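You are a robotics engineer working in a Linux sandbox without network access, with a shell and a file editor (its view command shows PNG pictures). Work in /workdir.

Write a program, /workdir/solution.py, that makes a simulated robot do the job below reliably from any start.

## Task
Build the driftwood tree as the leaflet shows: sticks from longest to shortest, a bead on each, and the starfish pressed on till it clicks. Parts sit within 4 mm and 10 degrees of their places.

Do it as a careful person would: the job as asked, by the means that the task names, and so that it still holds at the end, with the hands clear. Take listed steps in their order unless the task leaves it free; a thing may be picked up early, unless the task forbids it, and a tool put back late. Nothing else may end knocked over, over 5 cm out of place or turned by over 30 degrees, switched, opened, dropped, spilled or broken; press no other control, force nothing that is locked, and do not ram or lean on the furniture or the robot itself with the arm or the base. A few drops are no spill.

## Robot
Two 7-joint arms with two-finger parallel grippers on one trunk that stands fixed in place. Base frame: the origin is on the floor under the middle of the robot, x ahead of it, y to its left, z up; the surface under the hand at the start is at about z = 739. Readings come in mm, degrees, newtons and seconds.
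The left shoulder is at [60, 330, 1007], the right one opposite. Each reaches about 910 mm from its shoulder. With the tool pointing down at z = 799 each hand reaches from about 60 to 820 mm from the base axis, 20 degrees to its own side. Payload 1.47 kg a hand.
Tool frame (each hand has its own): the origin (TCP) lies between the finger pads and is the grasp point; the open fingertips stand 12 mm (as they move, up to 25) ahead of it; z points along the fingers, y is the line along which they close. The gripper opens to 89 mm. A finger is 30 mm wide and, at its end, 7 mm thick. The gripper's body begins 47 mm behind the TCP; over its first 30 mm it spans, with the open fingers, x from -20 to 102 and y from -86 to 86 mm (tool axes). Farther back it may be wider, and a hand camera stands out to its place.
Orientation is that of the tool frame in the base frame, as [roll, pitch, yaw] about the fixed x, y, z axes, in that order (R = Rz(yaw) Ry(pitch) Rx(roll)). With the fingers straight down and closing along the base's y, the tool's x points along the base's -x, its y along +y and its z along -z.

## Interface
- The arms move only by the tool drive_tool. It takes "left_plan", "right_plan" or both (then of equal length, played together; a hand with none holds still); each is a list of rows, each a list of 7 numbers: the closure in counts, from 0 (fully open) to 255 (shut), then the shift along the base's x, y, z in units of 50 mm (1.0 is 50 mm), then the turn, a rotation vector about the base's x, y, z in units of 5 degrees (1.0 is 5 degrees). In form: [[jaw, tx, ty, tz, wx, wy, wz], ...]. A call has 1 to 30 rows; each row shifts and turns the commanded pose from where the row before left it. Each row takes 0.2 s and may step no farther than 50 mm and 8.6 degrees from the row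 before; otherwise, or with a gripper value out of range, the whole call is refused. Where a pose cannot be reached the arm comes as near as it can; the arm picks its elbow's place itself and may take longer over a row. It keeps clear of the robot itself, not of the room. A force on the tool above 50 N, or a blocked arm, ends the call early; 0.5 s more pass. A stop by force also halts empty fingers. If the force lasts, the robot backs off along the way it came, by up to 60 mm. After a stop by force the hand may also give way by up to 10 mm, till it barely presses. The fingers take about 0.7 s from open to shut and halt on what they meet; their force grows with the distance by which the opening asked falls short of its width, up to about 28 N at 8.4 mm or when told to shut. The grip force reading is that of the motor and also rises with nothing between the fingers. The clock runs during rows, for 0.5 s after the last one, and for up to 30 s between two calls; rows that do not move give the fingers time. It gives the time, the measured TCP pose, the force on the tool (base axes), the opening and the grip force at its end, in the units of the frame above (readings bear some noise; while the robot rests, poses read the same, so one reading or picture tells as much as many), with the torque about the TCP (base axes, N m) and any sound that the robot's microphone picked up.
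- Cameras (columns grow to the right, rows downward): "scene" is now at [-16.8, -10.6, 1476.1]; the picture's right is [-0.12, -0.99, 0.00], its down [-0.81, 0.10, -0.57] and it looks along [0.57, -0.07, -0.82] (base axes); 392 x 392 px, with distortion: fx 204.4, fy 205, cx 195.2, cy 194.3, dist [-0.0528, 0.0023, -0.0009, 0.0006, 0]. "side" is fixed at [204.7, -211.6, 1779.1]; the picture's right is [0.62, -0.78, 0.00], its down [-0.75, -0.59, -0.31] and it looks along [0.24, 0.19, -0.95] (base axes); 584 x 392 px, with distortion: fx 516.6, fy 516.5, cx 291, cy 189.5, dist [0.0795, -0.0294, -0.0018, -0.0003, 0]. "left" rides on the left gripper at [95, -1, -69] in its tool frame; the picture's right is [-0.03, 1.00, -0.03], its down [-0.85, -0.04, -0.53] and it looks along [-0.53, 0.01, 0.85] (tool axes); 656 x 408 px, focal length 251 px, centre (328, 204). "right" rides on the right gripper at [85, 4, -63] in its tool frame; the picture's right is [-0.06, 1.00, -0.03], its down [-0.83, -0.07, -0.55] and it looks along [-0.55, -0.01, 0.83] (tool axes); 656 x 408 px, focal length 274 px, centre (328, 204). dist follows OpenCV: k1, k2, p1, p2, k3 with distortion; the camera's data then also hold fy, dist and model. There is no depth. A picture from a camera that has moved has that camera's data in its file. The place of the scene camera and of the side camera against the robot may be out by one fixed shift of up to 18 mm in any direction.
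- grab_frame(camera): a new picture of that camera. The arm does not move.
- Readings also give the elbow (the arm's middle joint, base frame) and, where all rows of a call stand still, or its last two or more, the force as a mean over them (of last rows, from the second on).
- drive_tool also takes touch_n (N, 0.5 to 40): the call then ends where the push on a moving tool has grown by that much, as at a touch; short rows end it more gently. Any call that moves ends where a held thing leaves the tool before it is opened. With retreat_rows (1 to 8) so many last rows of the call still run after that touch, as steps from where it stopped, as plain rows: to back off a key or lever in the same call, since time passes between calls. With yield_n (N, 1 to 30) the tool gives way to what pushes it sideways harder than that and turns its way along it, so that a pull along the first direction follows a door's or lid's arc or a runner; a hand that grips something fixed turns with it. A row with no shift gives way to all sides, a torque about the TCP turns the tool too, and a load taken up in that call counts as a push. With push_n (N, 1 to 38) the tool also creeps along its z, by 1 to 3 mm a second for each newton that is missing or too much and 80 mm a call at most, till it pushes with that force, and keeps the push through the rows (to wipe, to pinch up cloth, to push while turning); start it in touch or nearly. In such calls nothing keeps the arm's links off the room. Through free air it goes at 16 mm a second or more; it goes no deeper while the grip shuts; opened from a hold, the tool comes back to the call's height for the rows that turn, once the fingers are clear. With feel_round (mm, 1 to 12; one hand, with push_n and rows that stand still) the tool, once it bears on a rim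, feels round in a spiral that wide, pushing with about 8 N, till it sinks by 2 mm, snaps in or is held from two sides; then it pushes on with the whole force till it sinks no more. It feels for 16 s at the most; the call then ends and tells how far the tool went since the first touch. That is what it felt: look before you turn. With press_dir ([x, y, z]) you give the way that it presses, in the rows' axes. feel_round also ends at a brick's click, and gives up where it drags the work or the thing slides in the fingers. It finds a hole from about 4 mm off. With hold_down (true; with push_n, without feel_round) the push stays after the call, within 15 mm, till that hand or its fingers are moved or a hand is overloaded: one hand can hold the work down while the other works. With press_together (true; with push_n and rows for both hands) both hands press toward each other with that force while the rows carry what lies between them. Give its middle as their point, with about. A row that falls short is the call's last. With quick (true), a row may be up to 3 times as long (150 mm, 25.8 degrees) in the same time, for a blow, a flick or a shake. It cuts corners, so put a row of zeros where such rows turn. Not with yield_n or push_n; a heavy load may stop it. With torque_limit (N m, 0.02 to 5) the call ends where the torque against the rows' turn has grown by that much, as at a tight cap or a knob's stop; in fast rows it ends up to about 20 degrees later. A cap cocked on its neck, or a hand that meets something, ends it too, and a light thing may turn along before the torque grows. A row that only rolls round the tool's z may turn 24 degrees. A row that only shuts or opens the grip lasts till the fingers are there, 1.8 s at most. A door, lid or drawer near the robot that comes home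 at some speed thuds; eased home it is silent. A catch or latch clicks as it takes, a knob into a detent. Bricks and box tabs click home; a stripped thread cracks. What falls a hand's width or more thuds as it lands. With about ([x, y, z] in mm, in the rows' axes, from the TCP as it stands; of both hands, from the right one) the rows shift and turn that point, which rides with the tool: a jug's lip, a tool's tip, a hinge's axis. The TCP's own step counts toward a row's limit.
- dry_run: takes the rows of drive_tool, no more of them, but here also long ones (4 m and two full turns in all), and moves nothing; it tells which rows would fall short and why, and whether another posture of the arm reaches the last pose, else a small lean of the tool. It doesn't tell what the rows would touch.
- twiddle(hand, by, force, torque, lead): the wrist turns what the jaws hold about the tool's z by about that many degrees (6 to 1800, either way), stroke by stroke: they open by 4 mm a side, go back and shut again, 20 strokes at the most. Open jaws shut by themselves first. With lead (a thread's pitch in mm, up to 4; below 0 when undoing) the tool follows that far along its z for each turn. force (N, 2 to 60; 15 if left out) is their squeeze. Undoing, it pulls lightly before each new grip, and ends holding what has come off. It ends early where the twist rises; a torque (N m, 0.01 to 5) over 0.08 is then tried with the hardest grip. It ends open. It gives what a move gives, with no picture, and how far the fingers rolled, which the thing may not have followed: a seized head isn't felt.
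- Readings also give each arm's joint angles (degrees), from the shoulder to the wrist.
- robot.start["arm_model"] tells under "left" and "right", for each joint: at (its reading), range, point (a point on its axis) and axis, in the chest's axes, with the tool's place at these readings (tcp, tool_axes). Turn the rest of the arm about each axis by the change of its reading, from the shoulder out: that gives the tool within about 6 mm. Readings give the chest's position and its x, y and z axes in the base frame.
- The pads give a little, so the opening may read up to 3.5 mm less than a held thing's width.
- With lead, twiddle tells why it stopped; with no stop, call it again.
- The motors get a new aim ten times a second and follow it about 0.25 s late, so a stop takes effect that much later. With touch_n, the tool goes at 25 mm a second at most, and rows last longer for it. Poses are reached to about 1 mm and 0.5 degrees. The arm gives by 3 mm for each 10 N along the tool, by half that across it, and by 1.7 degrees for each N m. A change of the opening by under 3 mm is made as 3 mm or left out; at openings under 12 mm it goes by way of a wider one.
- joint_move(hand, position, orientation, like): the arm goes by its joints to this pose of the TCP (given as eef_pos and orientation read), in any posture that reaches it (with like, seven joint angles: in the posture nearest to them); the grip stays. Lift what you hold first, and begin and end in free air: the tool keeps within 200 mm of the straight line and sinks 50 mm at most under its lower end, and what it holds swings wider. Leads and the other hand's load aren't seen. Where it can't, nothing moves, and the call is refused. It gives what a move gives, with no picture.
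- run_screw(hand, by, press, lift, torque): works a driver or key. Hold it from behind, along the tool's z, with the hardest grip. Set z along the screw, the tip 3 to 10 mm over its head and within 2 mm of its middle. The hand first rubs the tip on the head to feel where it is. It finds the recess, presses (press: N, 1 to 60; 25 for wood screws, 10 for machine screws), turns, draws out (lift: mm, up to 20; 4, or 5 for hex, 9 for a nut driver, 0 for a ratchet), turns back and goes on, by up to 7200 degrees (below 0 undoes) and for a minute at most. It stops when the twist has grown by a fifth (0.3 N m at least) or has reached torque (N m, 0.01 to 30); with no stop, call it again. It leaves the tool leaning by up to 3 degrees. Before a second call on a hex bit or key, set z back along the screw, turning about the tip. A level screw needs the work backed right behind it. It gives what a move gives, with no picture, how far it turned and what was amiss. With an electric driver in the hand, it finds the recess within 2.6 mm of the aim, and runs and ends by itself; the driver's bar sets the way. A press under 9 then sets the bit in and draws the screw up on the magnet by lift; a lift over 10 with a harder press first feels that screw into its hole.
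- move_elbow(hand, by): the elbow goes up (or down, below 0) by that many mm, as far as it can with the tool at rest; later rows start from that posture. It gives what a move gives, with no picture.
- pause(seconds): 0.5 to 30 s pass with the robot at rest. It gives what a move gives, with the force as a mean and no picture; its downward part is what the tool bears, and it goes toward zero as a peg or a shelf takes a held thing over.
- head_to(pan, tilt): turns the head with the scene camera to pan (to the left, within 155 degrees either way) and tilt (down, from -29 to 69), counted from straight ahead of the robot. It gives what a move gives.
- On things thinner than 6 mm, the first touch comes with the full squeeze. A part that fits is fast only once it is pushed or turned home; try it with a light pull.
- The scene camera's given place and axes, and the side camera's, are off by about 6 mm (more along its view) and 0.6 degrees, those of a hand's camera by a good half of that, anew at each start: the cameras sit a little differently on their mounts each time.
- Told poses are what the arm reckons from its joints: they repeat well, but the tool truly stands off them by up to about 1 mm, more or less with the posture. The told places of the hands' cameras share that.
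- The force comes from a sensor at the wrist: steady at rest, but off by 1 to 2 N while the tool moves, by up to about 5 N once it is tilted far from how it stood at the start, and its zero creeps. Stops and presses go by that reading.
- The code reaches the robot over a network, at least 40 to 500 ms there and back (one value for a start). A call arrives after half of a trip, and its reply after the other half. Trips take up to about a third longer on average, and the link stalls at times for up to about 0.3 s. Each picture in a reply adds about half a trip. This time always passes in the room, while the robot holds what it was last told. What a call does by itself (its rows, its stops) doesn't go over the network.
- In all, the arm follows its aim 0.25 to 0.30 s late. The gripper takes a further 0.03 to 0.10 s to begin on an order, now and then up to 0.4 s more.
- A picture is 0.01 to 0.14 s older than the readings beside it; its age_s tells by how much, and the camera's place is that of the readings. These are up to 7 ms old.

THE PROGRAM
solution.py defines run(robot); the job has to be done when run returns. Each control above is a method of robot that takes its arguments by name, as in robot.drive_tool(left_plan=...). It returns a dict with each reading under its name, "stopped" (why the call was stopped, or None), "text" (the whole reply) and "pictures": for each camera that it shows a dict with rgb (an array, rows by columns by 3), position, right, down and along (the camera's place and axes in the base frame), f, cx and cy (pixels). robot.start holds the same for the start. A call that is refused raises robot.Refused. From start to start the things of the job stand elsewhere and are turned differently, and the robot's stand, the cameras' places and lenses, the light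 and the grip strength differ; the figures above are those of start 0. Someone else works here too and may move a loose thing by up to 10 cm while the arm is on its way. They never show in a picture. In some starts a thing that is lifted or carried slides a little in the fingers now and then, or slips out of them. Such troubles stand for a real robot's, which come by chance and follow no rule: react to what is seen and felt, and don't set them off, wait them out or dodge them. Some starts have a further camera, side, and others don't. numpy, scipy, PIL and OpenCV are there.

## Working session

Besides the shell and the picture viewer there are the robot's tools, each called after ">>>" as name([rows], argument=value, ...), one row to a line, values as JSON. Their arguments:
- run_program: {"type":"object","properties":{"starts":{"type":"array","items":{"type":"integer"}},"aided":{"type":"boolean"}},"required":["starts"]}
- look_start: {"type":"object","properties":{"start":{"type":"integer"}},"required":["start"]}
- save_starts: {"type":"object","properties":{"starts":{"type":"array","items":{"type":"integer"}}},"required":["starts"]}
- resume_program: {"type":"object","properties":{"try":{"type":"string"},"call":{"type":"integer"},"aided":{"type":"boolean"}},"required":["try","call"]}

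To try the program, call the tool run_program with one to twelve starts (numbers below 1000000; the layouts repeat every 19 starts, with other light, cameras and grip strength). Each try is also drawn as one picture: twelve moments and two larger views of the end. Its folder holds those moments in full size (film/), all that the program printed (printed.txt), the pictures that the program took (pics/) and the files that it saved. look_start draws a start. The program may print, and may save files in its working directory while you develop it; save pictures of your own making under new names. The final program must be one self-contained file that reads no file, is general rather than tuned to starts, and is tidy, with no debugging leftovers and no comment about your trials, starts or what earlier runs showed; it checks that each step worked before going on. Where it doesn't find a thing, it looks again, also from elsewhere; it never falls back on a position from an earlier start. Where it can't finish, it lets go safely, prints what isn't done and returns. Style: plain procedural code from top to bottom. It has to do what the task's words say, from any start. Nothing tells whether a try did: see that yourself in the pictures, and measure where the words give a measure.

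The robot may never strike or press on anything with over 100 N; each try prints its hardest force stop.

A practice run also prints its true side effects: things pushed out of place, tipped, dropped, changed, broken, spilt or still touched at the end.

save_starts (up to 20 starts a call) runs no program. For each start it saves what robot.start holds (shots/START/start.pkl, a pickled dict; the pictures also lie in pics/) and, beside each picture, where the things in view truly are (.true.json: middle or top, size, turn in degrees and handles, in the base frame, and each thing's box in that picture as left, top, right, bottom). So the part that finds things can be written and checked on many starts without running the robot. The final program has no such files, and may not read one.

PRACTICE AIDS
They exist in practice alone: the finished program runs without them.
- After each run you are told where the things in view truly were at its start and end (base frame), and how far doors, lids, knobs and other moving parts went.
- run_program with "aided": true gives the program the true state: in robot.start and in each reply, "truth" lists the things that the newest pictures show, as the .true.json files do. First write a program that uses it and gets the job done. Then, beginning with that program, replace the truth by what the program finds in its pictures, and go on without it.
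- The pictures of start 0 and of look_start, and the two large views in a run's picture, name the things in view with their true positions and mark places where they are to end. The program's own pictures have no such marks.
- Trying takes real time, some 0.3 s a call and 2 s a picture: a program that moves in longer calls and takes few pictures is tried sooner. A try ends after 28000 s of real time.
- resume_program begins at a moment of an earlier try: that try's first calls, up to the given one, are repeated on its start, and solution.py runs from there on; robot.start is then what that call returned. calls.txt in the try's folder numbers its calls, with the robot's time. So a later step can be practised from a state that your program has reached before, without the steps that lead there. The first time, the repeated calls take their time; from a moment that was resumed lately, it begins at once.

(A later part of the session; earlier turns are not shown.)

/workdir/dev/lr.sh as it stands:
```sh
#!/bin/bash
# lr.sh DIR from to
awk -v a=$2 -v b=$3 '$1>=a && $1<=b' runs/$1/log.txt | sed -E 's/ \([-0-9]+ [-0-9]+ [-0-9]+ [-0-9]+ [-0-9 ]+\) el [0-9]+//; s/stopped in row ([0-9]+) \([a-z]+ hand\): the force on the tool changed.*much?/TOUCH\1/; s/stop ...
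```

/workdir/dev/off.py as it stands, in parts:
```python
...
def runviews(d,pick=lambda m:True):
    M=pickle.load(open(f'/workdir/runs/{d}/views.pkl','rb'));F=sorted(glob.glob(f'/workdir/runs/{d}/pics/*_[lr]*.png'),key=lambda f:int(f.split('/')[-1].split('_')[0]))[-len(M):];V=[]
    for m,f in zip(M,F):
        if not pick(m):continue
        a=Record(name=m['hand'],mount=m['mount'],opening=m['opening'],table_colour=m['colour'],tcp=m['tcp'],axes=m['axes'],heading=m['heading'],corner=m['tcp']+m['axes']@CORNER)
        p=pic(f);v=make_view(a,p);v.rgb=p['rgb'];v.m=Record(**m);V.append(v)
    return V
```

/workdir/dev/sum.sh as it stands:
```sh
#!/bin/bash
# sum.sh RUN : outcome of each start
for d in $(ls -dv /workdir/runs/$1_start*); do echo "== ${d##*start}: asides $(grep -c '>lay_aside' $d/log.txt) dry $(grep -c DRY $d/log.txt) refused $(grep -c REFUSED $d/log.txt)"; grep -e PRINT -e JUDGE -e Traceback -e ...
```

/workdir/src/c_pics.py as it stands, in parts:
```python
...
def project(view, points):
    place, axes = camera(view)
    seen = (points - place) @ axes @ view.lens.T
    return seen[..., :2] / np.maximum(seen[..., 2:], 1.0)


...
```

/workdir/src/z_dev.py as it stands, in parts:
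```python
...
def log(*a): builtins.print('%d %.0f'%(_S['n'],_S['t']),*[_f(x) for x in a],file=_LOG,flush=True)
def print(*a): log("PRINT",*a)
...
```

>>> run_program(starts=[1043,1090,1075,1024,1108,1116,1083,1078,1049,1023], aided=true)

```text
start 1043: the program ran to its end; ended at 976 s after 545 calls; force stops 0; side effects: none; picture: runs/044_start1043/film.png
truly, at the start (base frame, mm): stone tree base middle [502.0, 77.0, 880.0], turned -106.0 degrees; driftwood stick middle [512.0, 313.0, 755.0], turned -61.0 degrees; sea glass bead middle [456.0, -49.0, 752.0], turned 63.0 degrees; driftwood stick middle [608.0, 218.0, 755.0], turned 102.0 degrees; sea glass bead middle [546.0, -133.0, 752.0], turned 41.0 degrees; driftwood stick middle [653.0, -132.0, 755.0], turned -87.0 degrees; sea glass bead middle [609.0, 95.0, 752.0], turned -88.0 degrees; driftwood stick middle [369.0, 292.0, 755.0], turned 92.0 degrees; sea glass bead middle [308.0, 1.0, 752.0], turned 90.0 degrees; driftwood stick middle [418.0, 255.0, 755.0], turned -83.0 degrees; sea glass bead middle [317.0, 89.0, 752.0], turned 10.0 degrees; driftwood stick middle [378.0, 130.0, 755.0], turned -43.0 degrees; sea glass bead middle [304.0, 157.0, 752.0], turned -117.0 degrees; driftwood stick middle [583.0, -43.0, 755.0], turned 83.0 degrees; sea glass bead middle [330.0, -125.0, 752.0], turned -149.0 degrees; starfish topper middle [482.0, -110.0, 799.0], turned 105.0 degrees
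truly, at the end (base frame, mm): stone tree base middle [502.0, 76.0, 880.0], turned -106.0 degrees; driftwood stick middle [502.0, 77.0, 796.0], turned -106.0 degrees; sea glass bead middle [502.0, 76.0, 989.0], turned 78.0 degrees; driftwood stick middle [501.0, 77.0, 826.0], turned 97.0 degrees; sea glass bead middle [501.0, 77.0, 930.0], turned -18.0 degrees; driftwood stick middle [501.0, 76.0, 855.0], turned -125.0 degrees; sea glass bead middle [501.0, 77.0, 960.0], turned -133.0 degrees; driftwood stick middle [502.0, 76.0, 885.0], turned 88.0 degrees; sea glass bead middle [502.0, 76.0, 900.0], turned 32.0 degrees; driftwood stick middle [501.0, 76.0, 915.0], turned -128.0 degrees; sea glass bead middle [502.0, 76.0, 840.0], turned -46.0 degrees; driftwood stick middle [502.0, 77.0, 945.0], turned -91.0 degrees; sea glass bead middle [501.0, 76.0, 870.0], turned -146.0 degrees; driftwood stick middle [502.0, 77.0, 975.0], turned 74.0 degrees; sea glass bead middle [501.0, 76.0, 811.0], turned -120.0 degrees; starfish topper middle [502.0, 76.0, 1036.0], turned 73.0 degrees

start 1090: the program ran to its end; ended at 849 s after 555 calls; force stops 0; side effects: none; picture: runs/044_start1090/film.png
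truly, at the start (base frame, mm): stone tree base middle [535.0, 101.0, 852.0], turned -86.0 degrees; driftwood stick middle [487.0, 344.0, 739.0], turned -95.0 degrees; sea glass bead middle [426.0, -37.0, 737.0], turned -58.0 degrees; driftwood stick middle [372.0, 331.0, 739.0], turned -7.0 degrees; sea glass bead middle [312.0, 191.0, 737.0], turned -20.0 degrees; driftwood stick middle [622.0, -96.0, 739.0], turned 106.0 degrees; sea glass bead middle [378.0, 224.0, 737.0], turned -94.0 degrees; driftwood stick middle [649.0, 369.0, 739.0], turned 164.0 degrees; sea glass bead middle [373.0, -82.0, 737.0], turned -108.0 degrees; driftwood stick middle [423.0, 70.0, 739.0], turned 118.0 degrees; sea glass bead middle [410.0, -123.0, 737.0], turned -52.0 degrees; driftwood stick middle [356.0, -16.0, 739.0], turned -12.0 degrees; sea glass bead middle [484.0, -115.0, 737.0], turned -56.0 degrees; driftwood stick middle [572.0, 255.0, 739.0], turned -128.0 degrees; sea glass bead middle [372.0, -146.0, 737.0], turned -9.0 degrees; starfish topper middle [577.0, -114.0, 779.0], turned -121.0 degrees
truly, at the end (base frame, mm): stone tree base middle [535.0, 101.0, 852.0], turned -86.0 degrees; driftwood stick middle [536.0, 101.0, 776.0], turned -86.0 degrees; sea glass bead middle [536.0, 102.0, 870.0], turned -42.0 degrees; driftwood stick middle [535.0, 102.0, 803.0], turned -62.0 degrees; sea glass bead middle [535.0, 102.0, 817.0], turned -47.0 degrees; driftwood stick middle [535.0, 102.0, 830.0], turned 81.0 degrees; sea glass bead middle [535.0, 102.0, 925.0], turned -170.0 degrees; driftwood stick middle [535.0, 102.0, 857.0], turned 109.0 degrees; sea glass bead middle [535.0, 102.0, 790.0], turned -77.0 degrees; driftwood stick middle [536.0, 102.0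, 884.0], turned -108.0 degrees; sea glass bead middle [536.0, 102.0, 897.0], turned -46.0 degrees; driftwood stick middle [536.0, 101.0, 911.0], turned -70.0 degrees; sea glass bead middle [535.0, 102.0, 844.0], turned -26.0 degrees; driftwood stick middle [536.0, 102.0, 938.0], turned -85.0 degrees; sea glass bead middle [535.0, 101.0, 952.0], turned 18.0 degrees; starfish topper middle [535.0, 101.0, 994.0], turned -86.0 degrees

start 1075: the program ran to its end; ended at 880 s after 505 calls; force stops 0; side effects: none; picture: runs/044_start1075/film.png
truly, at the start (base frame, mm): stone tree base middle [620.0, 84.0, 879.0], turned -69.0 degrees; driftwood stick middle [721.0, 305.0, 753.0], turned 85.0 degrees; sea glass bead middle [449.0, -133.0, 750.0], turned 108.0 degrees; driftwood stick middle [442.0, 217.0, 753.0], turned -90.0 degrees; sea glass bead middle [392.0, -106.0, 750.0], turned -147.0 degrees; driftwood stick middle [612.0, 302.0, 753.0], turned 99.0 degrees; sea glass bead middle [459.0, -204.0, 750.0], turned 7.0 degrees; driftwood stick middle [655.0, -164.0, 753.0], turned 107.0 degrees; sea glass bead middle [705.0, 11.0, 750.0], turned 59.0 degrees; driftwood stick middle [520.0, 235.0, 753.0], turned -90.0 degrees; sea glass bead middle [503.0, 111.0, 750.0], turned -86.0 degrees; driftwood stick middle [464.0, 20.0, 753.0], turned -88.0 degrees; sea glass bead middle [498.0, -190.0, 750.0], turned 58.0 degrees; driftwood stick middle [529.0, -76.0, 753.0], turned 4.0 degrees; sea glass bead middle [400.0, -5.0, 750.0], turned 102.0 degrees; starfish topper middle [594.0, -189.0, 798.0], turned 64.0 degrees
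truly, at the end (base frame, mm): stone tree base middle [620.0, 84.0, 879.0], turned -68.0 degrees; driftwood stick middle [620.0, 85.0, 794.0], turned -67.0 degrees; sea glass bead middle [620.0, 84.0, 810.0], turned 123.0 degrees; driftwood stick middle [620.0, 85.0, 825.0], turned -43.0 degrees; sea glass bead middle [620.0, 84.0, 840.0], turned -117.0 degrees; driftwood stick middle [620.0, 85.0, 855.0], turned 94.0 degrees; sea glass bead middle [619.0, 84.0, 870.0], turned -8.0 degrees; driftwood stick middle [620.0, 85.0, 885.0], turned -53.0 degrees; sea glass bead middle [619.0, 84.0, 900.0], turned 14.0 degrees; driftwood stick middle [620.0, 84.0, 915.0], turned -88.0 degrees; sea glass bead middle [620.0, 84.0, 930.0], turned -85.0 degrees; driftwood stick middle [620.0, 84.0, 945.0], turned -52.0 degrees; sea glass bead middle [620.0, 85.0, 960.0], turned 72.0 degrees; driftwood stick middle [619.0, 84.0, 976.0], turned -67.0 degrees; sea glass bead middle [620.0, 85.0, 991.0], turned 117.0 degrees; starfish topper middle [620.0, 84.0, 1038.0], turned -66.0 degrees

start 1024: the program ran to its end; ended at 780 s after 475 calls; force stops 0; side effects: none; picture: runs/044_start1024/film.png
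truly, at the start (base frame, mm): stone tree base middle [502.0, 77.0, 880.0], turned -106.0 degrees; driftwood stick middle [512.0, 313.0, 755.0], turned -61.0 degrees; sea glass bead middle [456.0, -49.0, 752.0], turned 63.0 degrees; driftwood stick middle [608.0, 218.0, 755.0], turned 102.0 degrees; sea glass bead middle [546.0, -133.0, 752.0], turned 41.0 degrees; driftwood stick middle [653.0, -132.0, 755.0], turned -87.0 degrees; sea glass bead middle [609.0, 95.0, 752.0], turned -88.0 degrees; driftwood stick middle [369.0, 292.0, 755.0], turned 92.0 degrees; sea glass bead middle [308.0, 1.0, 752.0], turned 90.0 degrees; driftwood stick middle [418.0, 255.0, 755.0], turned -83.0 degrees; sea glass bead middle [317.0, 89.0, 752.0], turned 10.0 degrees; driftwood stick middle [378.0, 130.0, 755.0], turned -43.0 degrees; sea glass bead middle [304.0, 157.0, 752.0], turned -117.0 degrees; driftwood stick middle [583.0, -43.0, 755.0], turned 83.0 degrees; sea glass bead middle [330.0, -125.0, 752.0], turned -149.0 degrees; starfish topper middle [482.0, -110.0, 799.0], turned 105.0 degrees
truly, at the end (base frame, mm): stone tree base middle [502.0, 76.0, 880.0], turned -106.0 degrees; driftwood stick middle [502.0, 77.0, 796.0], turned -107.0 degrees; sea glass bead middle [502.0, 76.0, 900.0], turned 107.0 degrees; driftwood stick middle [501.0, 76.0, 826.0], turned 97.0 degrees; sea glass bead middle [502.0, 76.0, 930.0], turned -18.0 degrees; driftwood stick middle [501.0, 76.0, 855.0], turned -125.0 degrees; sea glass bead middle [502.0, 77.0, 960.0], turned -144.0 degrees; driftwood stick middle [502.0, 77.0, 885.0], turned 87.0 degrees; sea glass bead middle [502.0, 76.0, 989.0], turned 45.0 degrees; driftwood stick middle [502.0, 76.0, 915.0], turned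 52.0 degrees; sea glass bead middle [502.0, 76.0, 840.0], turned -35.0 degrees; driftwood stick middle [502.0, 77.0, 945.0], turned -91.0 degrees; sea glass bead middle [502.0, 77.0, 870.0], turned -146.0 degrees; driftwood stick middle [502.0, 76.0, 975.0], turned 73.0 degrees; sea glass bead middle [502.0, 76.0, 811.0], turned -120.0 degrees; starfish topper middle [502.0, 76.0, 1036.0], turned 73.0 degrees

start 1108: the program ran to its end; ended at 831 s after 494 calls; force stops 0; side effects: none; picture: runs/044_start1108/film.png
truly, at the start (base frame, mm): stone tree base middle [483.0, 0.0, 860.0], turned -122.0 degrees; driftwood stick middle [388.0, 280.0, 744.0], turned 84.0 degrees; sea glass bead middle [305.0, -255.0, 741.0], turned -110.0 degrees; driftwood stick middle [584.0, 139.0, 744.0], turned 68.0 degrees; sea glass bead middle [350.0, -75.0, 741.0], turned 108.0 degrees; driftwood stick middle [519.0, 239.0, 744.0], turned 63.0 degrees; sea glass bead middle [461.0, -282.0, 741.0], turned 140.0 degrees; driftwood stick middle [594.0, -75.0, 744.0], turned -96.0 degrees; sea glass bead middle [324.0, -172.0, 741.0], turned 28.0 degrees; driftwood stick middle [448.0, 204.0, 744.0], turned -88.0 degrees; sea glass bead middle [411.0, -144.0, 741.0], turned 47.0 degrees; driftwood stick middle [332.0, 260.0, 744.0], turned -79.0 degrees; sea glass bead middle [361.0, 139.0, 741.0], turned -63.0 degrees; driftwood stick middle [511.0, -163.0, 744.0], turned 104.0 degrees; sea glass bead middle [335.0, 38.0, 741.0], turned -178.0 degrees; starfish topper middle [577.0, -250.0, 785.0], turned 19.0 degrees
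truly, at the end (base frame, mm): stone tree base middle [483.0, 0.0, 860.0], turned -122.0 degrees; driftwood stick middle [483.0, -1.0, 782.0], turned 58.0 degrees; sea glass bead middle [482.0, 0.0, 796.0], turned -80.0 degrees; driftwood stick middle [483.0, 0.0, 809.0], turned -98.0 degrees; sea glass bead middle [483.0, 0.0, 823.0], turned 137.0 degrees; driftwood stick middle [483.0, 0.0, 837.0], turned -141.0 degrees; sea glass bead middle [483.0, 0.0, 934.0], turned 139.0 degrees; driftwood stick middle [483.0, 0.0, 865.0], turned -108.0 degrees; sea glass bead middle [483.0, 0.0, 962.0], turned 44.0 degrees; driftwood stick middle [483.0, 0.0, 892.0], turned 37.0 degrees; sea glass bead middle [483.0, 0.0, 906.0], turned 17.0 degrees; driftwood stick middle [483.0, 0.0, 920.0], turned -106.0 degrees; sea glass bead middle [483.0, 0.0, 851.0], turned -79.0 degrees; driftwood stick middle [483.0, 0.0, 948.0], turned 58.0 degrees; sea glass bead middle [483.0, 0.0, 878.0], turned 168.0 degrees; starfish topper middle [483.0, 0.0, 1005.0], turned 57.0 degrees

start 1116: the program ran to its end; ended at 840 s after 493 calls; force stops 0; side effects: none; picture: runs/044_start1116/film.png
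truly, at the start (base frame, mm): stone tree base middle [404.0, 60.0, 866.0], turned 111.0 degrees; driftwood stick middle [342.0, 236.0, 752.0], turned -100.0 degrees; sea glass bead middle [414.0, -182.0, 750.0], turned -90.0 degrees; driftwood stick middle [507.0, 266.0, 752.0], turned -72.0 degrees; sea glass bead middle [515.0, -213.0, 750.0], turned -179.0 degrees; driftwood stick middle [720.0, 328.0, 752.0], turned 10.0 degrees; sea glass bead middle [443.0, -225.0, 750.0], turned 136.0 degrees; driftwood stick middle [625.0, -160.0, 752.0], turned -92.0 degrees; sea glass bead middle [424.0, -36.0, 750.0], turned 127.0 degrees; driftwood stick middle [590.0, 118.0, 752.0], turned -45.0 degrees; sea glass bead middle [316.0, -44.0, 750.0], turned -20.0 degrees; driftwood stick middle [402.0, 199.0, 752.0], turned 108.0 degrees; sea glass bead middle [574.0, -10.0, 750.0], turned -127.0 degrees; driftwood stick middle [581.0, 301.0, 752.0], turned 18.0 degrees; sea glass bead middle [343.0, -170.0, 750.0], turned 15.0 degrees; starfish topper middle [450.0, -100.0, 793.0], turned 159.0 degrees
truly, at the end (base frame, mm): stone tree base middle [404.0, 60.0, 866.0], turned 111.0 degrees; driftwood stick middle [404.0, 61.0, 790.0], turned -69.0 degrees; sea glass bead middle [404.0, 61.0, 885.0], turned -119.0 degrees; driftwood stick middle [404.0, 60.0, 817.0], turned -44.0 degrees; sea glass bead middle [404.0, 60.0, 912.0], turned 136.0 degrees; driftwood stick middle [404.0, 60.0, 844.0], turned -87.0 degrees; sea glass bead middle [404.0, 60.0, 858.0], turned 93.0 degrees; driftwood stick middle [404.0, 60.0, 871.0], turned -56.0 degrees; sea glass bead middle [404.0, 60.0, 967.0], turned 37.0 degrees; driftwood stick middle [404.0, 60.0, 898.0],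 turned -90.0 degrees; sea glass bead middle [404.0, 60.0, 831.0], turned -72.0 degrees; driftwood stick middle [404.0, 61.0, 926.0], turned 127.0 degrees; sea glass bead middle [404.0, 60.0, 939.0], turned -157.0 degrees; driftwood stick middle [404.0, 60.0, 953.0], turned -69.0 degrees; sea glass bead middle [403.0, 60.0, 804.0], turned 3.0 degrees; starfish topper middle [404.0, 60.0, 1009.0], turned 110.0 degrees

start 1083: the program ran to its end; ended at 992 s after 500 calls; force stops 0; side effects: none; picture: runs/044_start1083/film.png
truly, at the start (base frame, mm): stone tree base middle [559.0, -106.0, 862.0], turned -113.0 degrees; driftwood stick middle [625.0, 208.0, 747.0], turned -4.0 degrees; sea glass bead middle [446.0, -260.0, 745.0], turned -138.0 degrees; driftwood stick middle [437.0, 72.0, 747.0], turned -103.0 degrees; sea glass bead middle [578.0, -377.0, 745.0], turned -44.0 degrees; driftwood stick middle [528.0, 74.0, 747.0], turned -124.0 degrees; sea glass bead middle [377.0, -373.0, 745.0], turned -166.0 degrees; driftwood stick middle [622.0, -266.0, 747.0], turned -116.0 degrees; sea glass bead middle [455.0, -89.0, 745.0], turned 159.0 degrees; driftwood stick middle [364.0, 75.0, 747.0], turned -90.0 degrees; sea glass bead middle [665.0, -50.0, 745.0], turned -161.0 degrees; driftwood stick middle [470.0, -198.0, 747.0], turned 171.0 degrees; sea glass bead middle [656.0, -87.0, 745.0], turned 90.0 degrees; driftwood stick middle [660.0, 120.0, 747.0], turned 4.0 degrees; sea glass bead middle [671.0, -361.0, 745.0], turned 53.0 degrees; starfish topper middle [452.0, -313.0, 788.0], turned 10.0 degrees
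truly, at the end (base frame, mm): stone tree base middle [559.0, -106.0, 862.0], turned -112.0 degrees; driftwood stick middle [559.0, -106.0, 785.0], turned 68.0 degrees; sea glass bead middle [558.0, -105.0, 799.0], turned -124.0 degrees; driftwood stick middle [559.0, -105.0, 812.0], turned -90.0 degrees; sea glass bead middle [558.0, -105.0, 826.0], turned -29.0 degrees; driftwood stick middle [558.0, -105.0, 840.0], turned -132.0 degrees; sea glass bead middle [559.0, -106.0, 936.0], turned -168.0 degrees; driftwood stick middle [559.0, -106.0, 867.0], turned -99.0 degrees; sea glass bead middle [558.0, -106.0, 964.0], turned 158.0 degrees; driftwood stick middle [559.0, -105.0, 895.0], turned -134.0 degrees; sea glass bead middle [559.0, -105.0, 908.0], turned -146.0 degrees; driftwood stick middle [559.0, -106.0, 922.0], turned 83.0 degrees; sea glass bead middle [559.0, -105.0, 853.0], turned 149.0 degrees; driftwood stick middle [559.0, -106.0, 950.0], turned 68.0 degrees; sea glass bead middle [559.0, -106.0, 881.0], turned 82.0 degrees; starfish topper middle [559.0, -106.0, 1006.0], turned 68.0 degrees

start 1078: the program ran to its end; ended at 764 s after 463 calls; force stops 0; side effects: none; picture: runs/044_start1078/film.png
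truly, at the start (base frame, mm): stone tree base middle [404.0, 60.0, 866.0], turned 111.0 degrees; driftwood stick middle [342.0, 236.0, 752.0], turned -100.0 degrees; sea glass bead middle [414.0, -182.0, 750.0], turned -90.0 degrees; driftwood stick middle [507.0, 266.0, 752.0], turned -72.0 degrees; sea glass bead middle [515.0, -213.0, 750.0], turned -179.0 degrees; driftwood stick middle [720.0, 328.0, 752.0], turned 10.0 degrees; sea glass bead middle [443.0, -225.0, 750.0], turned 137.0 degrees; driftwood stick middle [625.0, -160.0, 752.0], turned -92.0 degrees; sea glass bead middle [424.0, -36.0, 750.0], turned 127.0 degrees; driftwood stick middle [590.0, 118.0, 752.0], turned -45.0 degrees; sea glass bead middle [316.0, -44.0, 750.0], turned -20.0 degrees; driftwood stick middle [402.0, 199.0, 752.0], turned 108.0 degrees; sea glass bead middle [574.0, -10.0, 750.0], turned -127.0 degrees; driftwood stick middle [581.0, 301.0, 752.0], turned 18.0 degrees; sea glass bead middle [343.0, -170.0, 750.0], turned 15.0 degrees; starfish topper middle [450.0, -99.0, 793.0], turned 159.0 degrees
truly, at the end (base frame, mm): stone tree base middle [404.0, 60.0, 866.0], turned 111.0 degrees; driftwood stick middle [404.0, 61.0, 790.0], turned -69.0 degrees; sea glass bead middle [404.0, 60.0, 967.0], turned -120.0 degrees; driftwood stick middle [404.0, 61.0, 817.0], turned -45.0 degrees; sea glass bead middle [404.0, 60.0, 831.0], turned -163.0 degrees; driftwood stick middle [405.0, 61.0, 844.0], turned -87.0 degrees; sea glass bead middle [404.0, 60.0, 939.0], turned 121.0 degrees; driftwood stick middle [404.0, 60.0, 871.0], turned -55.0 degrees; sea glass bead middle [404.0, 61.0, 885.0], turned 81.0 degrees; driftwood stick middle [404.0, 60.0, 898.0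], turned -90.0 degrees; sea glass bead middle [405.0, 60.0, 912.0], turned -18.0 degrees; driftwood stick middle [404.0, 60.0, 926.0], turned 127.0 degrees; sea glass bead middle [404.0, 60.0, 858.0], turned -142.0 degrees; driftwood stick middle [405.0, 60.0, 953.0], turned -69.0 degrees; sea glass bead middle [404.0, 61.0, 803.0], turned 1.0 degrees; starfish topper middle [404.0, 60.0, 1009.0], turned 111.0 degrees

start 1049: the program ran to its end; ended at 789 s after 465 calls; force stops 0; side effects: none; picture: runs/044_start1049/film.png
truly, at the start (base frame, mm): stone tree base middle [428.0, -10.0, 868.0], turned -16.0 degrees; driftwood stick middle [287.0, 235.0, 755.0], turned -96.0 degrees; sea glass bead middle [396.0, -120.0, 752.0], turned 130.0 degrees; driftwood stick middle [555.0, 175.0, 755.0], turned 78.0 degrees; sea glass bead middle [263.0, -73.0, 752.0], turned 177.0 degrees; driftwood stick middle [459.0, 167.0, 755.0], turned -74.0 degrees; sea glass bead middle [361.0, 137.0, 752.0], turned 66.0 degrees; driftwood stick middle [575.0, 335.0, 755.0], turned -170.0 degrees; sea glass bead middle [388.0, 177.0, 752.0], turned 116.0 degrees; driftwood stick middle [561.0, -166.0, 755.0], turned -72.0 degrees; sea glass bead middle [313.0, -150.0, 752.0], turned -77.0 degrees; driftwood stick middle [318.0, 68.0, 755.0], turned 90.0 degrees; sea glass bead middle [264.0, -252.0, 752.0], turned -8.0 degrees; driftwood stick middle [438.0, -174.0, 755.0], turned 87.0 degrees; sea glass bead middle [361.0, -181.0, 752.0], turned -93.0 degrees; starfish topper middle [502.0, -228.0, 795.0], turned 18.0 degrees
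truly, at the end (base frame, mm): stone tree base middle [427.0, -10.0, 868.0], turned -16.0 degrees; driftwood stick middle [427.0, -9.0, 792.0], turned 163.0 degrees; sea glass bead middle [427.0, -10.0, 967.0], turned 85.0 degrees; driftwood stick middle [427.0, -10.0, 819.0], turned -172.0 degrees; sea glass bead middle [427.0, -10.0, 913.0], turned -149.0 degrees; driftwood stick middle [427.0, -10.0, 846.0], turned -34.0 degrees; sea glass bead middle [427.0, -10.0, 940.0], turned 82.0 degrees; driftwood stick middle [427.0, -10.0, 872.0], turned 177.0 degrees; sea glass bead middle [427.0, -10.0, 886.0], turned 117.0 degrees; driftwood stick middle [427.0, -10.0, 899.0], turned -38.0 degrees; sea glass bead middle [427.0, -10.0, 832.0], turned -90.0 degrees; driftwood stick middle [427.0, -10.0, 926.0], turned 179.0 degrees; sea glass bead middle [427.0, -10.0, 859.0], turned -3.0 degrees; driftwood stick middle [427.0, -10.0, 953.0], turned -17.0 degrees; sea glass bead middle [427.0, -10.0, 805.0], turned -108.0 degrees; starfish topper middle [427.0, -10.0, 1009.0], turned -18.0 degrees

start 1023: the program ran to its end; ended at 856 s after 471 calls; force stops 0; side effects: none; picture: runs/044_start1023/film.png
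truly, at the start (base frame, mm): stone tree base middle [513.0, -99.0, 861.0], turned 69.0 degrees; driftwood stick middle [495.0, 114.0, 747.0], turned -111.0 degrees; sea glass bead middle [385.0, -73.0, 745.0], turned 71.0 degrees; driftwood stick middle [560.0, -290.0, 747.0], turned -90.0 degrees; sea glass bead middle [333.0, -115.0, 745.0], turned -98.0 degrees; driftwood stick middle [613.0, 102.0, 747.0], turned -86.0 degrees; sea glass bead middle [616.0, -127.0, 745.0], turned -137.0 degrees; driftwood stick middle [447.0, 115.0, 747.0], turned 69.0 degrees; sea glass bead middle [296.0, -36.0, 745.0], turned 124.0 degrees; driftwood stick middle [349.0, 62.0, 747.0], turned 86.0 degrees; sea glass bead middle [583.0, -420.0, 745.0], turned 85.0 degrees; driftwood stick middle [564.0, 80.0, 747.0], turned -72.0 degrees; sea glass bead middle [344.0, -382.0, 745.0], turned 5.0 degrees; driftwood stick middle [306.0, -244.0, 747.0], turned -59.0 degrees; sea glass bead middle [380.0, -272.0, 745.0], turned 164.0 degrees; starfish topper middle [496.0, -306.0, 787.0], turned -102.0 degrees
truly, at the end (base frame, mm): stone tree base middle [513.0, -99.0, 861.0], turned 69.0 degrees; driftwood stick middle [513.0, -100.0, 784.0], turned -110.0 degrees; sea glass bead middle [513.0, -100.0, 879.0], turned 78.0 degrees; driftwood stick middle [513.0, -99.0, 811.0], turned -83.0 degrees; sea glass bead middle [513.0, -99.0, 825.0], turned -66.0 degrees; driftwood stick middle [513.0, -99.0, 838.0], turned 51.0 degrees; driftwood stick middle [513.0, -99.0, 865.0], turned -97.0 degrees; sea glass bead middle [514.0, -99.0, 960.0], turned 170.0 degrees; driftwood stick middle [513.0, -99.0, 892.0], turned 48.0 degrees; sea glass bead middle [513.0, -100.0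, 906.0], turned 119.0 degrees; driftwood stick middle [513.0, -100.0, 920.0], turned -95.0 degrees; sea glass bead middle [513.0, -99.0, 852.0], turned 40.0 degrees; driftwood stick middle [513.0, -100.0, 947.0], turned -110.0 degrees; sea glass bead middle [513.0, -99.0, 798.0], turned -180.0 degrees; starfish topper middle [513.0, -99.0, 1003.0], turned -111.0 degrees; white gift box left front ear middle [397.0, 426.0, 740.0], turned to 0.0 degrees (shut 90.0, open 0.0)
truly, parts that move: white gift box left front ear turns from 90 (shut) to 0 (open) degrees: 0 at the start, 0 to 0 on the way, 0 at the end
```

```bash
cd /workdir && dev/sum.sh 044 | grep -v -e "END real" -e "tree is built"; python - <<'EOF'
import re,glob
for f in sorted(glob.glob('/workdir/runs/044_*/log.txt')):
    s=open(f).read()
    g=lambda p:[float(x) for x in re.findall(p,s)]
    print(f[23:27],'star',g(r'spot_star -> .*match=([\d.]+)')[:5],'tip',sorted(g(r'spot_rod_tip -> .* ([\d.]+)\)'))[:3],'hole',sorted(g(r'spot_hole_in_hand -> .* ([\d.]+)\)'))[:3],re.search(r'\((green|blue|white) [a-z ]+\)',s)[0])
EOF
```

```text
== 1023: asides 3 dry 0 refused 0
470 855 JUDGE 0:+1/z+0 1:+4/z+0 2:+1/z+0 3:+0/z+0 4:+0/z+0 5:+0/z+1 6:+0/z+1 7:+0/z+1 loose ()
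== 1024: asides 3 dry 0 refused 0
126 231 Setback: the arm fell short of a pose.
474 780 JUDGE 0:-1/z+0 1:-1/z+0 2:+0/z-1 3:-1/z-1 4:-1/z-1 5:-1/z-1 6:-2/z-1 7:-1/z+1 loose ()
== 1043: asides 3 dry 0 refused 0
24 43 Setback: 14 parts are in sight instead of 15.
45 82 Setback: 14 parts are in sight instead of 15.
327 615 Setback: the fingers are empty.
544 975 JUDGE 0:+0/z+0 1:-1/z+0 2:+0/z-1 3:+0/z-2 4:-1/z-2 5:-1/z-2 6:-1/z-2 7:-1/z+1 loose ()
== 1049: asides 3 dry 1 refused 0
464 789 JUDGE 0:-1/z+0 1:+0/z-1 2:+1/z-1 3:-1/z-2 4:-1/z-2 5:-1/z-2 6:-2/z-2 7:-2/z+1 loose ()
== 1075: asides 5 dry 0 refused 0
504 880 JUDGE 0:+1/z-1 1:+1/z+0 2:+1/z-1 3:+1/z-1 4:+1/z-1 5:+0/z-2 6:+0/z-1 7:+2/z+1 loose ()
== 1078: asides 3 dry 0 refused 0
462 764 JUDGE 0:+0/z+0 1:+0/z+0 2:+1/z-1 3:+0/z-1 4:+0/z-2 5:+0/z-1 6:-1/z-1 7:+0/z+0 loose ()
== 1083: asides 4 dry 0 refused 0
358 739 Setback: the fingers are empty.
499 991 JUDGE 0:+0/z+0 1:-2/z-1 2:-1/z-1 3:-1/z-1 4:-1/z-1 5:-1/z-2 6:-1/z-2 7:+0/z+0 loose ()
== 1090: asides 4 dry 0 refused 0
226 367   is_on_tree -> True 
269 417   is_on_tree -> False 
269 417 Setback: the bead is not on the tree.
271 418   is_on_tree -> False 
301 467 Setback: the stick is no longer where it was.
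554 849 JUDGE 0:+0/z-1 1:+0/z-1 2:+6/z-1 3:+1/z-1 4:-1/z-2 5:+0/z-2 6:+0/z-2 7:+0/z+1 loose ()
221 360     mv r [533.7, 102.2, 971.9] 76'heard': 'thud
264 411     mv r [530.4, 107.4, 974.8] 44'heard': 'thud, thud
== 1108: asides 4 dry 0 refused 0
493 831 JUDGE 0:+0/z+1 1:+0/z+0 2:+0/z+0 3:+0/z+1 4:+0/z+0 5:+0/z+0 6:-1/z+0 7:-1/z+1 loose ()
== 1116: asides 4 dry 0 refused 0
492 840 JUDGE 0:+0/z+0 1:+1/z+0 2:+1/z+0 3:-1/z+0 4:+0/z+0 5:+0/z+1 6:-1/z+1 7:-1/z+0 loose ()
1023 star [0.8, 0.84, 0.7] tip [0.46, 0.57, 0.62] hole [0.58, 0.62, 0.66] (green white blue green white blue green)
1024 star [0.82, 0.87, 0.83] tip [0.45, 0.56, 0.57] hole [0.62, 0.62, 0.65] (green white blue green white blue green)
1043 star [0.61, 0.69, 0.84, 0.85] tip [0.5, 0.53, 0.57] hole [0.56, 0.58, 0.64] (green white blue green white blue green)
1049 star [0.77, 0.83, 0.82, 0.84] tip [0.46, 0.59, 0.61] hole [0.55, 0.6, 0.61] (green blue white green blue white green)
1075 star [0.8, 0.74, 0.81, 0.82, 0.9] tip [0.49, 0.55, 0.57] hole [0.46, 0.54, 0.64] (green blue white green blue white green)
1078 star [0.82, 0.88, 0.89] tip [0.58, 0.63, 0.7] hole [0.58, 0.63, 0.69] (green white blue green white blue green)
1083 star [0.76, 0.83, 0.87, 0.84] tip [0.5, 0.5, 0.5] hole [0.56, 0.65, 0.65] (green blue white green blue white green)
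1090 star [0.76, 0.86, 0.63, 0.8] tip [0.5, 0.53, 0.58] hole [0.53, 0.6, 0.64] (green white blue green white blue green)
1108 star [0.78, 0.75, 0.79] tip [0.55, 0.6, 0.62] hole [0.57, 0.6, 0.61] (green white blue green white blue green)
1116 star [0.8, 0.85, 0.86, 0.85] tip [0.33, 0.46, 0.53] hole [0.57, 0.61, 0.66] (green white blue green white blue green)
```

```bash
cd /workdir && dev/lr.sh 044_start1090 205 227 190; echo ...; dev/lr.sh 044_start1090 250 272 190
```

```text
205 344 mv r [531.9 98.7 975.0] 76 F (0.4 2.1 -0.8) w 23.0 
206 346 mv r [531.9 99.1 973.3] 76 F (0.2 2.3 0.1) w 23.0 TOUCH1 
207 347 mv r [532.0 99.0 973.3] 76 F (0.1 2.3 -0.1) w 23.0 
208 347 mv r [531.8 99.9 974.0] 76 F (0.1 2.1 -0.8) w 23.0 
209 348 mv r [532.4 100.2 972.4] 76 F (1.2 3.7 0.4) w 23.0 TOUCH1 
210 350 mv r [532.5 100.1 972.4] 76 F (1.2 3.1 0.9) w 23.0 
211 350 mv r [532.5 100.1 972.4] 76 F (0.7 2.6 0.2) w 23.0 
212 351 mv r [533.3 100.3 971.4] 76 F (1.1 1.4 0.8) w 22.7 TOUCH1 
213 352 mv r [533.4 100.4 971.3] 76 F (1.7 1.0 0.8) w 22.7 
214 353 mv r [533.1 101.3 971.5] 76 F (1.5 1.4 0.9) w 22.7 
215 354 mv r [533.2 100.5 971.4] 76 F (1.1 1.4 1.7) w 22.7 TOUCH1 
216 355 mv r [533.3 100.6 971.3] 76 F (1.6 1.4 1.9) w 22.7 
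217 356 mv r [533.4 101.0 971.4] 76 F (1.6 0.8 0.4) w 22.7 
218 357 mv r [531.6 102.9 972.9] 76 F (-0.7 3.1 2.5) w 22.7 TOUCH1 
219 358 mv r [531.7 102.9 972.9] 76 F (-0.5 2.7 2.5) w 22.7 
220 359 mv r [531.9 102.8 972.9] 76 F (-0.7 2.6 1.9) w 22.7 
221 360 mv r [533.7 102.2 971.9] 76 F (0.3 2.0 -0.3) w 40.0 {'heard': 'thud'}
222 361 mv r [532.6 102.2 991.4] 76 F (0.2 1.9 -0.5) w 40.0 
223 362 mv r [532.9 102.0 1053.2] 76 F (0.5 2.1 -0.8) w 40.0 
224 366 mv r [466.2 62.0 1053.7] 60 F (-0.3 1.2 -0.8) w 40.3 
225 367 mv r [466.2 62.1 1053.5] 60 F (-0.1 0.8 -0.7) w 89.0 
226 367 truth ((stone tre (535.0 101.0 852.0) -86.0 0))
226 367 is_on_tree -> True 
227 369 mv r [375.1 224.6 1053.8] 60 F (0.3 1.7 -0.9) w 89.0 
...
250 398 mv r [529.6 105.9 974.1] 45 F (0.4 1.1 -0.9) w 22.1 
251 398 mv r [529.2 106.2 975.1] 45 F (0.3 1.1 -1.3) w 22.1 
252 400 mv r [529.9 106.3 974.0] 45 F (0.4 1.0 -0.6) w 22.1 TOUCH1 
253 400 mv r [530.0 106.2 974.0] 45 F (0.5 1.0 -0.8) w 22.1 
254 401 mv r [529.4 106.9 974.6] 45 F (0.3 0.9 -1.3) w 22.1 
255 402 mv r [530.5 106.9 974.1] 45 F (0.5 0.7 -0.9) w 22.1 TOUCH1 
256 403 mv r [529.2 106.8 974.0] 45 F (0.4 1.0 -1.2) w 22.1 
257 404 mv r [530.2 106.9 975.0] 45 F (0.5 0.9 -1.3) w 22.1 
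258 405 mv r [530.3 107.5 973.9] 45 F (0.3 0.9 -0.4) w 22.1 TOUCH1 
259 406 mv r [530.1 106.3 974.0] 45 F (0.3 1.1 -1.3) w 22.1 
260 407 mv r [529.9 106.6 974.8] 45 F (0.4 1.2 -1.4) w 22.1 
261 408 mv r [530.2 106.8 973.9] 45 F (0.4 1.0 -1.1) w 22.1 TOUCH1 
262 409 mv r [530.2 106.6 973.9] 44 F (0.5 1.0 -1.0) w 22.1 
263 410 mv r [530.0 107.8 974.8] 44 F (0.5 1.1 -1.1) w 22.1 
264 411 mv r [530.4 107.4 974.8] 44 F (0.3 0.9 -1.2) w 37.1 {'heard': 'thud thud'}
265 412 mv r [530.1 107.3 994.2] 44 F (0.4 1.1 -1.2) w 37.1 
266 414 mv r [530.4 107.7 1053.4] 45 F (0.3 1.1 -1.1) w 37.1 
267 416 mv r [464.9 61.7 1053.1] 60 F (-0.1 0.8 -1.0) w 37.1 
268 417 mv r [465.0 61.7 1053.5] 60 F (-0.1 0.8 -1.0) w 89.0 
269 417 truth ((stone tre (535.0 101.0 852.0) -86.0 0))
269 417 is_on_tree -> False 
269 417 PRINT Setback: the bead is not on the tree.
269 417 >make_safe 
270 418 mv r [465.0 61.6 1053.4] 60 F (-0.1 0.8 -1.1) w 89.0 
271 418 truth ((stone tre (535.0 101.0 852.0) -86.0 0))
271 418 is_on_tree -> False 
272 419 mv r [359.4 186.2 1053.5] 60 F (-0.5 0.9 -1.1) w 89.0 
```

```bash
cd /workdir && dev/lr.sh 044_start1090 186 205 190; echo ...; dev/lr.sh 044_start1090 228 250 190; grep -e SURVEY -e spot_rod_tip runs/044_start1090/log.txt | cut -c1-400 | sed -E 's/spot_rod_tip -> //' | tr '\n' ';'; grep "^206 " runs/044_start1090/log.txt
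```

```text
186 321 mv r [518.8 -58.5 810.7] 15 F (0.5 0.5 -1.3) w 43.5 
187 321 truth ((stone tre (535.0 101.0 852.0) -86.0 0) (driftwood (519.0 -60.0 739.0) 14.0 0))
187 321 check_from_above -> None 
188 322 mv r [518.2 -59.2 797.2] 15 F (0.7 0.2 -1.1) w 39.7 
189 325 mv r [518.0 -59.1 740.4] 15 F (0.6 0.2 -1.2) w 39.7 
190 328 mv r [517.9 -58.3 730.5] 15 F (0.8 0.3 -0.5) w 39.7 TOUCH10 
191 328 mv r [518.2 -59.5 731.3] 15 F (0.7 -0.1 -1.4) w 39.7 
192 330 mv r [517.9 -58.6 731.5] 15 F (0.7 0.0 -1.3) w 23.0 
193 331 mv r [517.8 -59.8 756.8] 15 F (0.5 0.1 -1.6) w 23.0 
194 332 mv r [517.7 -59.1 1012.2] 15 F (0.4 0.1 -1.3) w 23.0 
195 335 mv r [492.2 86.3 1002.8] 75 F (0.6 2.1 -0.8) w 23.0 
196 335 truth ((stone tre (535.0 101.0 852.0) -86.0 0) (driftwood (492.0 87.0 1010.0) 76.0 0))
197 336 mv r [564.7 67.0 1003.3] 75 F (0.1 2.0 -0.6) w 23.0 
198 336 truth ((stone tre (535.0 101.0 852.0) -86.0 0) (driftwood (565.0 68.0 1011.0) 76.0 0))
198 336 spot_rod_tip -> ([532.8 100.4 977.1] 0.53) 
198 336 spot_hole_in_hand -> ([2.0 -0.2] 0.68) 
198 336 aim_at_rod -> [532.1 98.5 978.3 75.4 57.3] 
199 337 mv r [532.0 98.2 992.5] 76 F (0.4 2.0 -0.8) w 23.0 
200 338 mv r [533.0 98.6 985.8] 76 F (0.3 2.2 -0.6) w 23.0 
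201 339 mv r [531.8 98.5 985.9] 76 F (0.4 2.2 -0.6) w 23.0 
202 342 mv r [531.9 98.5 974.0] 76 F (-0.7 0.6 5.5) w 23.0 
202 342 start_on_rod -> True 
202 342 >lead_down right 823.74 0.0
203 343 mv r [532.0 98.7 973.3] 76 F (0.4 2.2 -0.8) w 23.0 TOUCH1 
204 344 mv r [531.9 98.7 973.9] 76 F (0.3 2.1 -0.8) w 23.0 
205 344 mv r [531.9 98.7 975.0] 76 F (0.4 2.1 -0.8) w 23.0 
...
228 369 >add_to_tree {arm=right part={xy=[375.6 224.6] yaw=-67.47 warm=-0.62 green=0.06 kind=bead colour=blue stray=False number=None} grip={cost=0.0 pose=[375.6 224.6 731.5 60.0 57.3] short
229 371 mv r [376.2 224.6 811.1] 60 F (0.4 1.6 -0.9) w 41.3 
230 371 truth ((stone tre (535.0 101.0 852.0) -86.0 0) (sea glass (378.0 224.0 737.0) -94.0 0))
230 371 check_from_above -> None 
231 372 mv r [377.7 224.9 796.3] 60 F (0.5 1.4 -0.8) w 37.1 
232 375 mv r [378.3 224.7 741.0] 60 F (0.5 1.6 -0.9) w 37.1 
233 378 mv r [378.1 224.8 730.9] 60 F (0.5 1.8 -0.4) w 37.1 TOUCH10 
234 379 mv r [378.2 224.7 732.0] 60 F (0.5 1.7 -0.8) w 37.1 
235 380 mv r [378.2 224.7 732.0] 60 F (0.3 1.6 -0.9) w 22.1 
236 381 mv r [378.0 224.4 757.5] 60 F (0.3 1.7 -1.3) w 22.1 
237 383 mv r [377.7 224.1 1012.3] 60 F (0.3 1.5 -1.0) w 22.1 
238 384 mv r [489.2 110.8 1004.4] 45 F (0.0 1.0 -0.5) w 22.1 
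239 384 truth ((stone tre (535.0 101.0 852.0) -86.0 0) (sea glass (488.0 111.0 1009.0) -109.0 0))
240 386 mv r [545.8 55.5 1001.3] 45 F (0.7 0.9 -1.0) w 22.1 
241 386 truth ((stone tre (535.0 101.0 852.0) -86.0 0) (sea glass (545.0 55.0 1006.0) -109.0 0))
241 386 spot_rod_tip -> ([528.5 106.4 981.1] 0.58) 
241 386 spot_hole_in_hand -> ([0.2 0.8] 0.81) 
241 386 aim_at_rod -> [528.9 105.7 982.3 45.0 57.3] 
242 387 mv r [527.0 106.6 996.5] 45 F (0.3 1.1 -1.6) w 22.1 
243 389 mv r [530.0 105.3 989.6] 45 F (0.3 1.1 -0.9) w 22.1 
244 390 mv r [529.5 106.3 990.7] 45 F (0.3 1.0 -1.4) w 22.1 
245 392 mv r [529.6 105.0 974.4] 45 F (-0.2 0.7 1.8) w 22.1 
245 392 start_on_rod -> True 
245 392 >lead_down right 839.65 0.0
246 394 mv r [529.3 104.9 974.1] 45 F (0.5 1.0 -1.1) w 22.1 TOUCH1 
247 394 mv r [529.2 105.1 974.2] 45 F (0.6 1.1 -1.2) w 22.1 
248 395 mv r [529.8 105.1 975.3] 45 F (0.5 0.8 -1.0) w 22.1 
249 397 mv r [529.3 107.3 973.9] 45 F (0.4 1.0 -0.7) w 22.1 TOUCH1 
250 398 mv r [529.6 105.9 974.1] 45 F (0.4 1.1 -0.9) w 22.1 
24 38 SURVEY 730.3 0.99 {xy=[534.9, 101.6] yaw=-85.56 warm=0.33} {xy=[668.1, 90.5] yaw=3.43} (green white blue green white blue green) (([-1.7, 3.5, -0.2, -0.1, 0.1, -0.4] [86.9, -5.6, -63.8] 56.35) ([3.1, 1.2, 7.0, 0.2, -0.1, -0.2] [91.4, -3.2, -64.1] 57.31));61 98   ([535.6, 100.6, 974.8] 0.75) ;86 144   ([534.8, 98.6, 971.8] 0.71) ;130 216   ([533.9, 100.6, 974.3] 0.82) ;154 259   ([534.8, 101.9, 974.6] 0.75) ;198 336   ([532.8, 100.4, 977.1] 0.53) ;241 386   ([528.5, 106.4, 981.1] 0.58) ;289 444   ([534.1, 100.1, 974.1] 0.73) ;322 495   ([532.9, 99.6, 974.6] 0.76) ;345 535   ([533.6, 99.6, 974.1] 0.63) ;391 608   ([535.6, 101.6, 973.1] 0.71) ;415 646   ([533.4, 99.4, 972.1] 0.5) ;438 679   ([534.1, 99.9, 972.6] 0.74) ;462 719   ([535.1, 101.6, 972.6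] 0.74) ;486 756   ([533.1, 100.1, 972.6] 0.76) ;509 789   ([533.6, 99.4, 971.6] 0.64) ;534 825   ([535.4, 101.6, 971.6] 0.78) ;206 346     mv r [531.9, 99.1, 973.3] 76 F (0.2 2.3 0.1) w 23.0 (2 32 25 91 -121 -37 82) el 1229 stopped in row 1 (right hand): the force on the tool changed by as muc 
```

```bash
cd /workdir && cat > dev/tipstat.py <<'EOF'
import re,glob,sys,numpy as np
rows=[];dev=[];seat=[]
for f in sorted(sum([glob.glob(f'/workdir/runs/{r}_*/log.txt') for r in sys.argv[1:]],[])):
    kind=None;tips=[];last=None;tries=0;base=None
    for l in open(f):
        m=re.search(r'>add_to_tree .*?kind=(\w+)',l)
        if m: kind=m[1]
        m=re.search(r'stone tre \(([-\d.]+) ([-\d.]+)',l)
        if m: base=np.array(m.groups(),float)
        m=re.search(r'spot_rod_tip -> \(\[(.*)\] ([\d.]+)',l)
        if m: tips.append(np.r_[np.array(eval(m[1]))-np.r_[base if base is not None else (0,0),0],float(m[2]),int(l.split()[0])])
        m=re.search(r'aim_at_rod -> (\[.*\])',l)
        if m: aim=eval(m[1]);n0=int(l.split()[0]);st=0
        m=re.search(r' mv \w (\[.*?\]) .* F \((.*?)\)',l)
        if m:
            last=eval(m[1]),float(m[2].split()[2])
            if kind=='star' and rows and rows[-1][1]=='star' and rows[-1][0]==f[14:-8] and st==0 and 'stopped' in l and int(l.split()[0])>rows[-1][5]: seat.append(round(aim[2]-last[0][2],1));st=1
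        if 'start_on_rod' in l: rows.append((f[14:-8],kind,aim[2]-last[0][2],last[1],int(l.split()[0])-n0,int(l.split()[0]),'True' in l))
    if len(tips)>5:
        t=np.array(tips);t[:,2]-=np.median(t[:,2])
        if base is None:t[:,:2]-=np.median(t[:,:2],0)
        dev+=[(f[14:-8],k,*x) for k,x in enumerate(t)]
for k in('stick','bead','star'):
    r=[x for x in rows if x[1]==k];print(k,len(r),'depth pct',np.percentile([x[2] for x in r],[0,2,10,50,100]).round(1),'retries',sum(x[4]>5 for x in r))
print([(x[0],x[1],round(x[2],1),x[3],x[4],x[5],x[6]) for x in rows if x[2]<7 or x[4]>5])
print('star seat',sorted(seat))
d=np.array([x[2:] for x in dev]);print(len(d),'xy',np.percentile(np.hypot(d[:,0],d[:,1]),[50,90,99]).round(1),'z',np.percentile(abs(d[:,2]),[50,90,99]).round(1))
for x in dev:
    if np.hypot(x[2],x[3])>3 or abs(x[4])>3.2: print(x[:2],np.round(x[2:],2))
EOF
python dev/tipstat.py 020 024 026 028 031 044
```

```text
stick 190 depth pct [ 4.2  8.   8.3  8.9 10.8] retries 8
bead 191 depth pct [ 2.7  7.9  8.2  8.9 10.7] retries 7
star 25 depth pct [ 8.1  8.1  8.3  8.8 10. ] retries 3
[('020_start10', 'bead', 9.4, -0.7, 11, 380, True), ('020_start13', 'stick', 4.2, 5.9, 3, 257, True), ('020_start13', 'bead', 8.4, -1.5, 10, 337, True), ('020_start14', 'stick', 8.8, 1.6, 10, 356, True), ('020_start14', 'stick', 8.8, 0.3, 10, 411, True), ('020_start8', 'bead', 2.7, 8.3, 3, 323, True), ('020_start9', 'bead', 9.1, 0.2, 11, 400, True), ('020_start9', 'star', 8.5, 0.6, 10, 478, True), ('031_start21', 'stick', 9.6, -0.5, 7, 165, True), ('031_start21', 'bead', 8.5, -0.5, 20, 206, True), ('031_start31', 'star', 9.8, -1.3, 7, 482, True), ('031_start37', 'stick', 8.5, 1.3, 7, 163, True), ('031_start38', 'star', 8.9, -0.3, 10, 449, True), ('044_start1023', 'bead', 8.6, 0.0,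 9, 329, True), ('044_start1043', 'bead', 6.2, -0.3, 4, 179, True), ('044_start1043', 'bead', 9.2, -0.5, 6, 380, True), ('044_start1049', 'stick', 8.3, -2.1, 7, 96, True), ('044_start1078', 'stick', 9.3, -0.9, 6, 206, True), ('044_start1090', 'stick', 4.3, 5.5, 4, 202, True), ('044_start1108', 'stick', 7.1, 1.0, 11, 354, True), ('044_start1116', 'stick', 8.5, -0.4, 6, 205, True), ('044_start1116', 'bead', 8.2, 0.2, 9, 354, True)]
star seat [10.2, 10.9, 11.1, 11.4, 11.5, 11.6, 11.7, 11.8, 12.0, 12.3, 12.4, 12.6, 12.6, 12.6, 12.6, 12.7, 12.8, 12.8, 12.9, 13.1, 13.2, 13.6, 13.6, 14.1, 14.2]
402 xy [0.7 1.4 2.4] z [0.5 1.3 2.8]
('044_start1083', 11) [ 1.00e-01 -1.90e+00 -7.00e+00  6.00e-01  4.04e+02]
('044_start1090', 4) [ -2.2   -0.6    3.5    0.53 198.  ]
('044_start1090', 5) [ -6.5    5.4    7.5    0.58 241.  ]
```

```bash
cd /workdir && python - <<'EOF'
import sys;sys.path.insert(0,'/workdir/dev')
from off import *
V=runviews('044_start1090',lambda m:m['n'] in(196,198,239,241))
ims=[]
for v,est in zip(V,[(532.8,100.4,977.1)]*2+[(528.5,106.4,981.1)]*2):
    u=project(v,np.array([534.5,100.7,974]));im=cv2.resize(cv2.getRectSubPix(v.rgb[:,:,::-1].copy(),(100,100),tuple(map(float,u))),None,fx=3,fy=3)
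    for p,c in((est,(0,0,255)),((534.5,100.7,974),(0,255,0))): cv2.circle(im,tuple(np.int32((project(v,np.array(p))-u+50)*3).tolist()),2,c,-1)
    ims.append(im)
cv2.imwrite('/tmp/a.png',np.hstack(ims))
EOF
```

```text
(no output)
```

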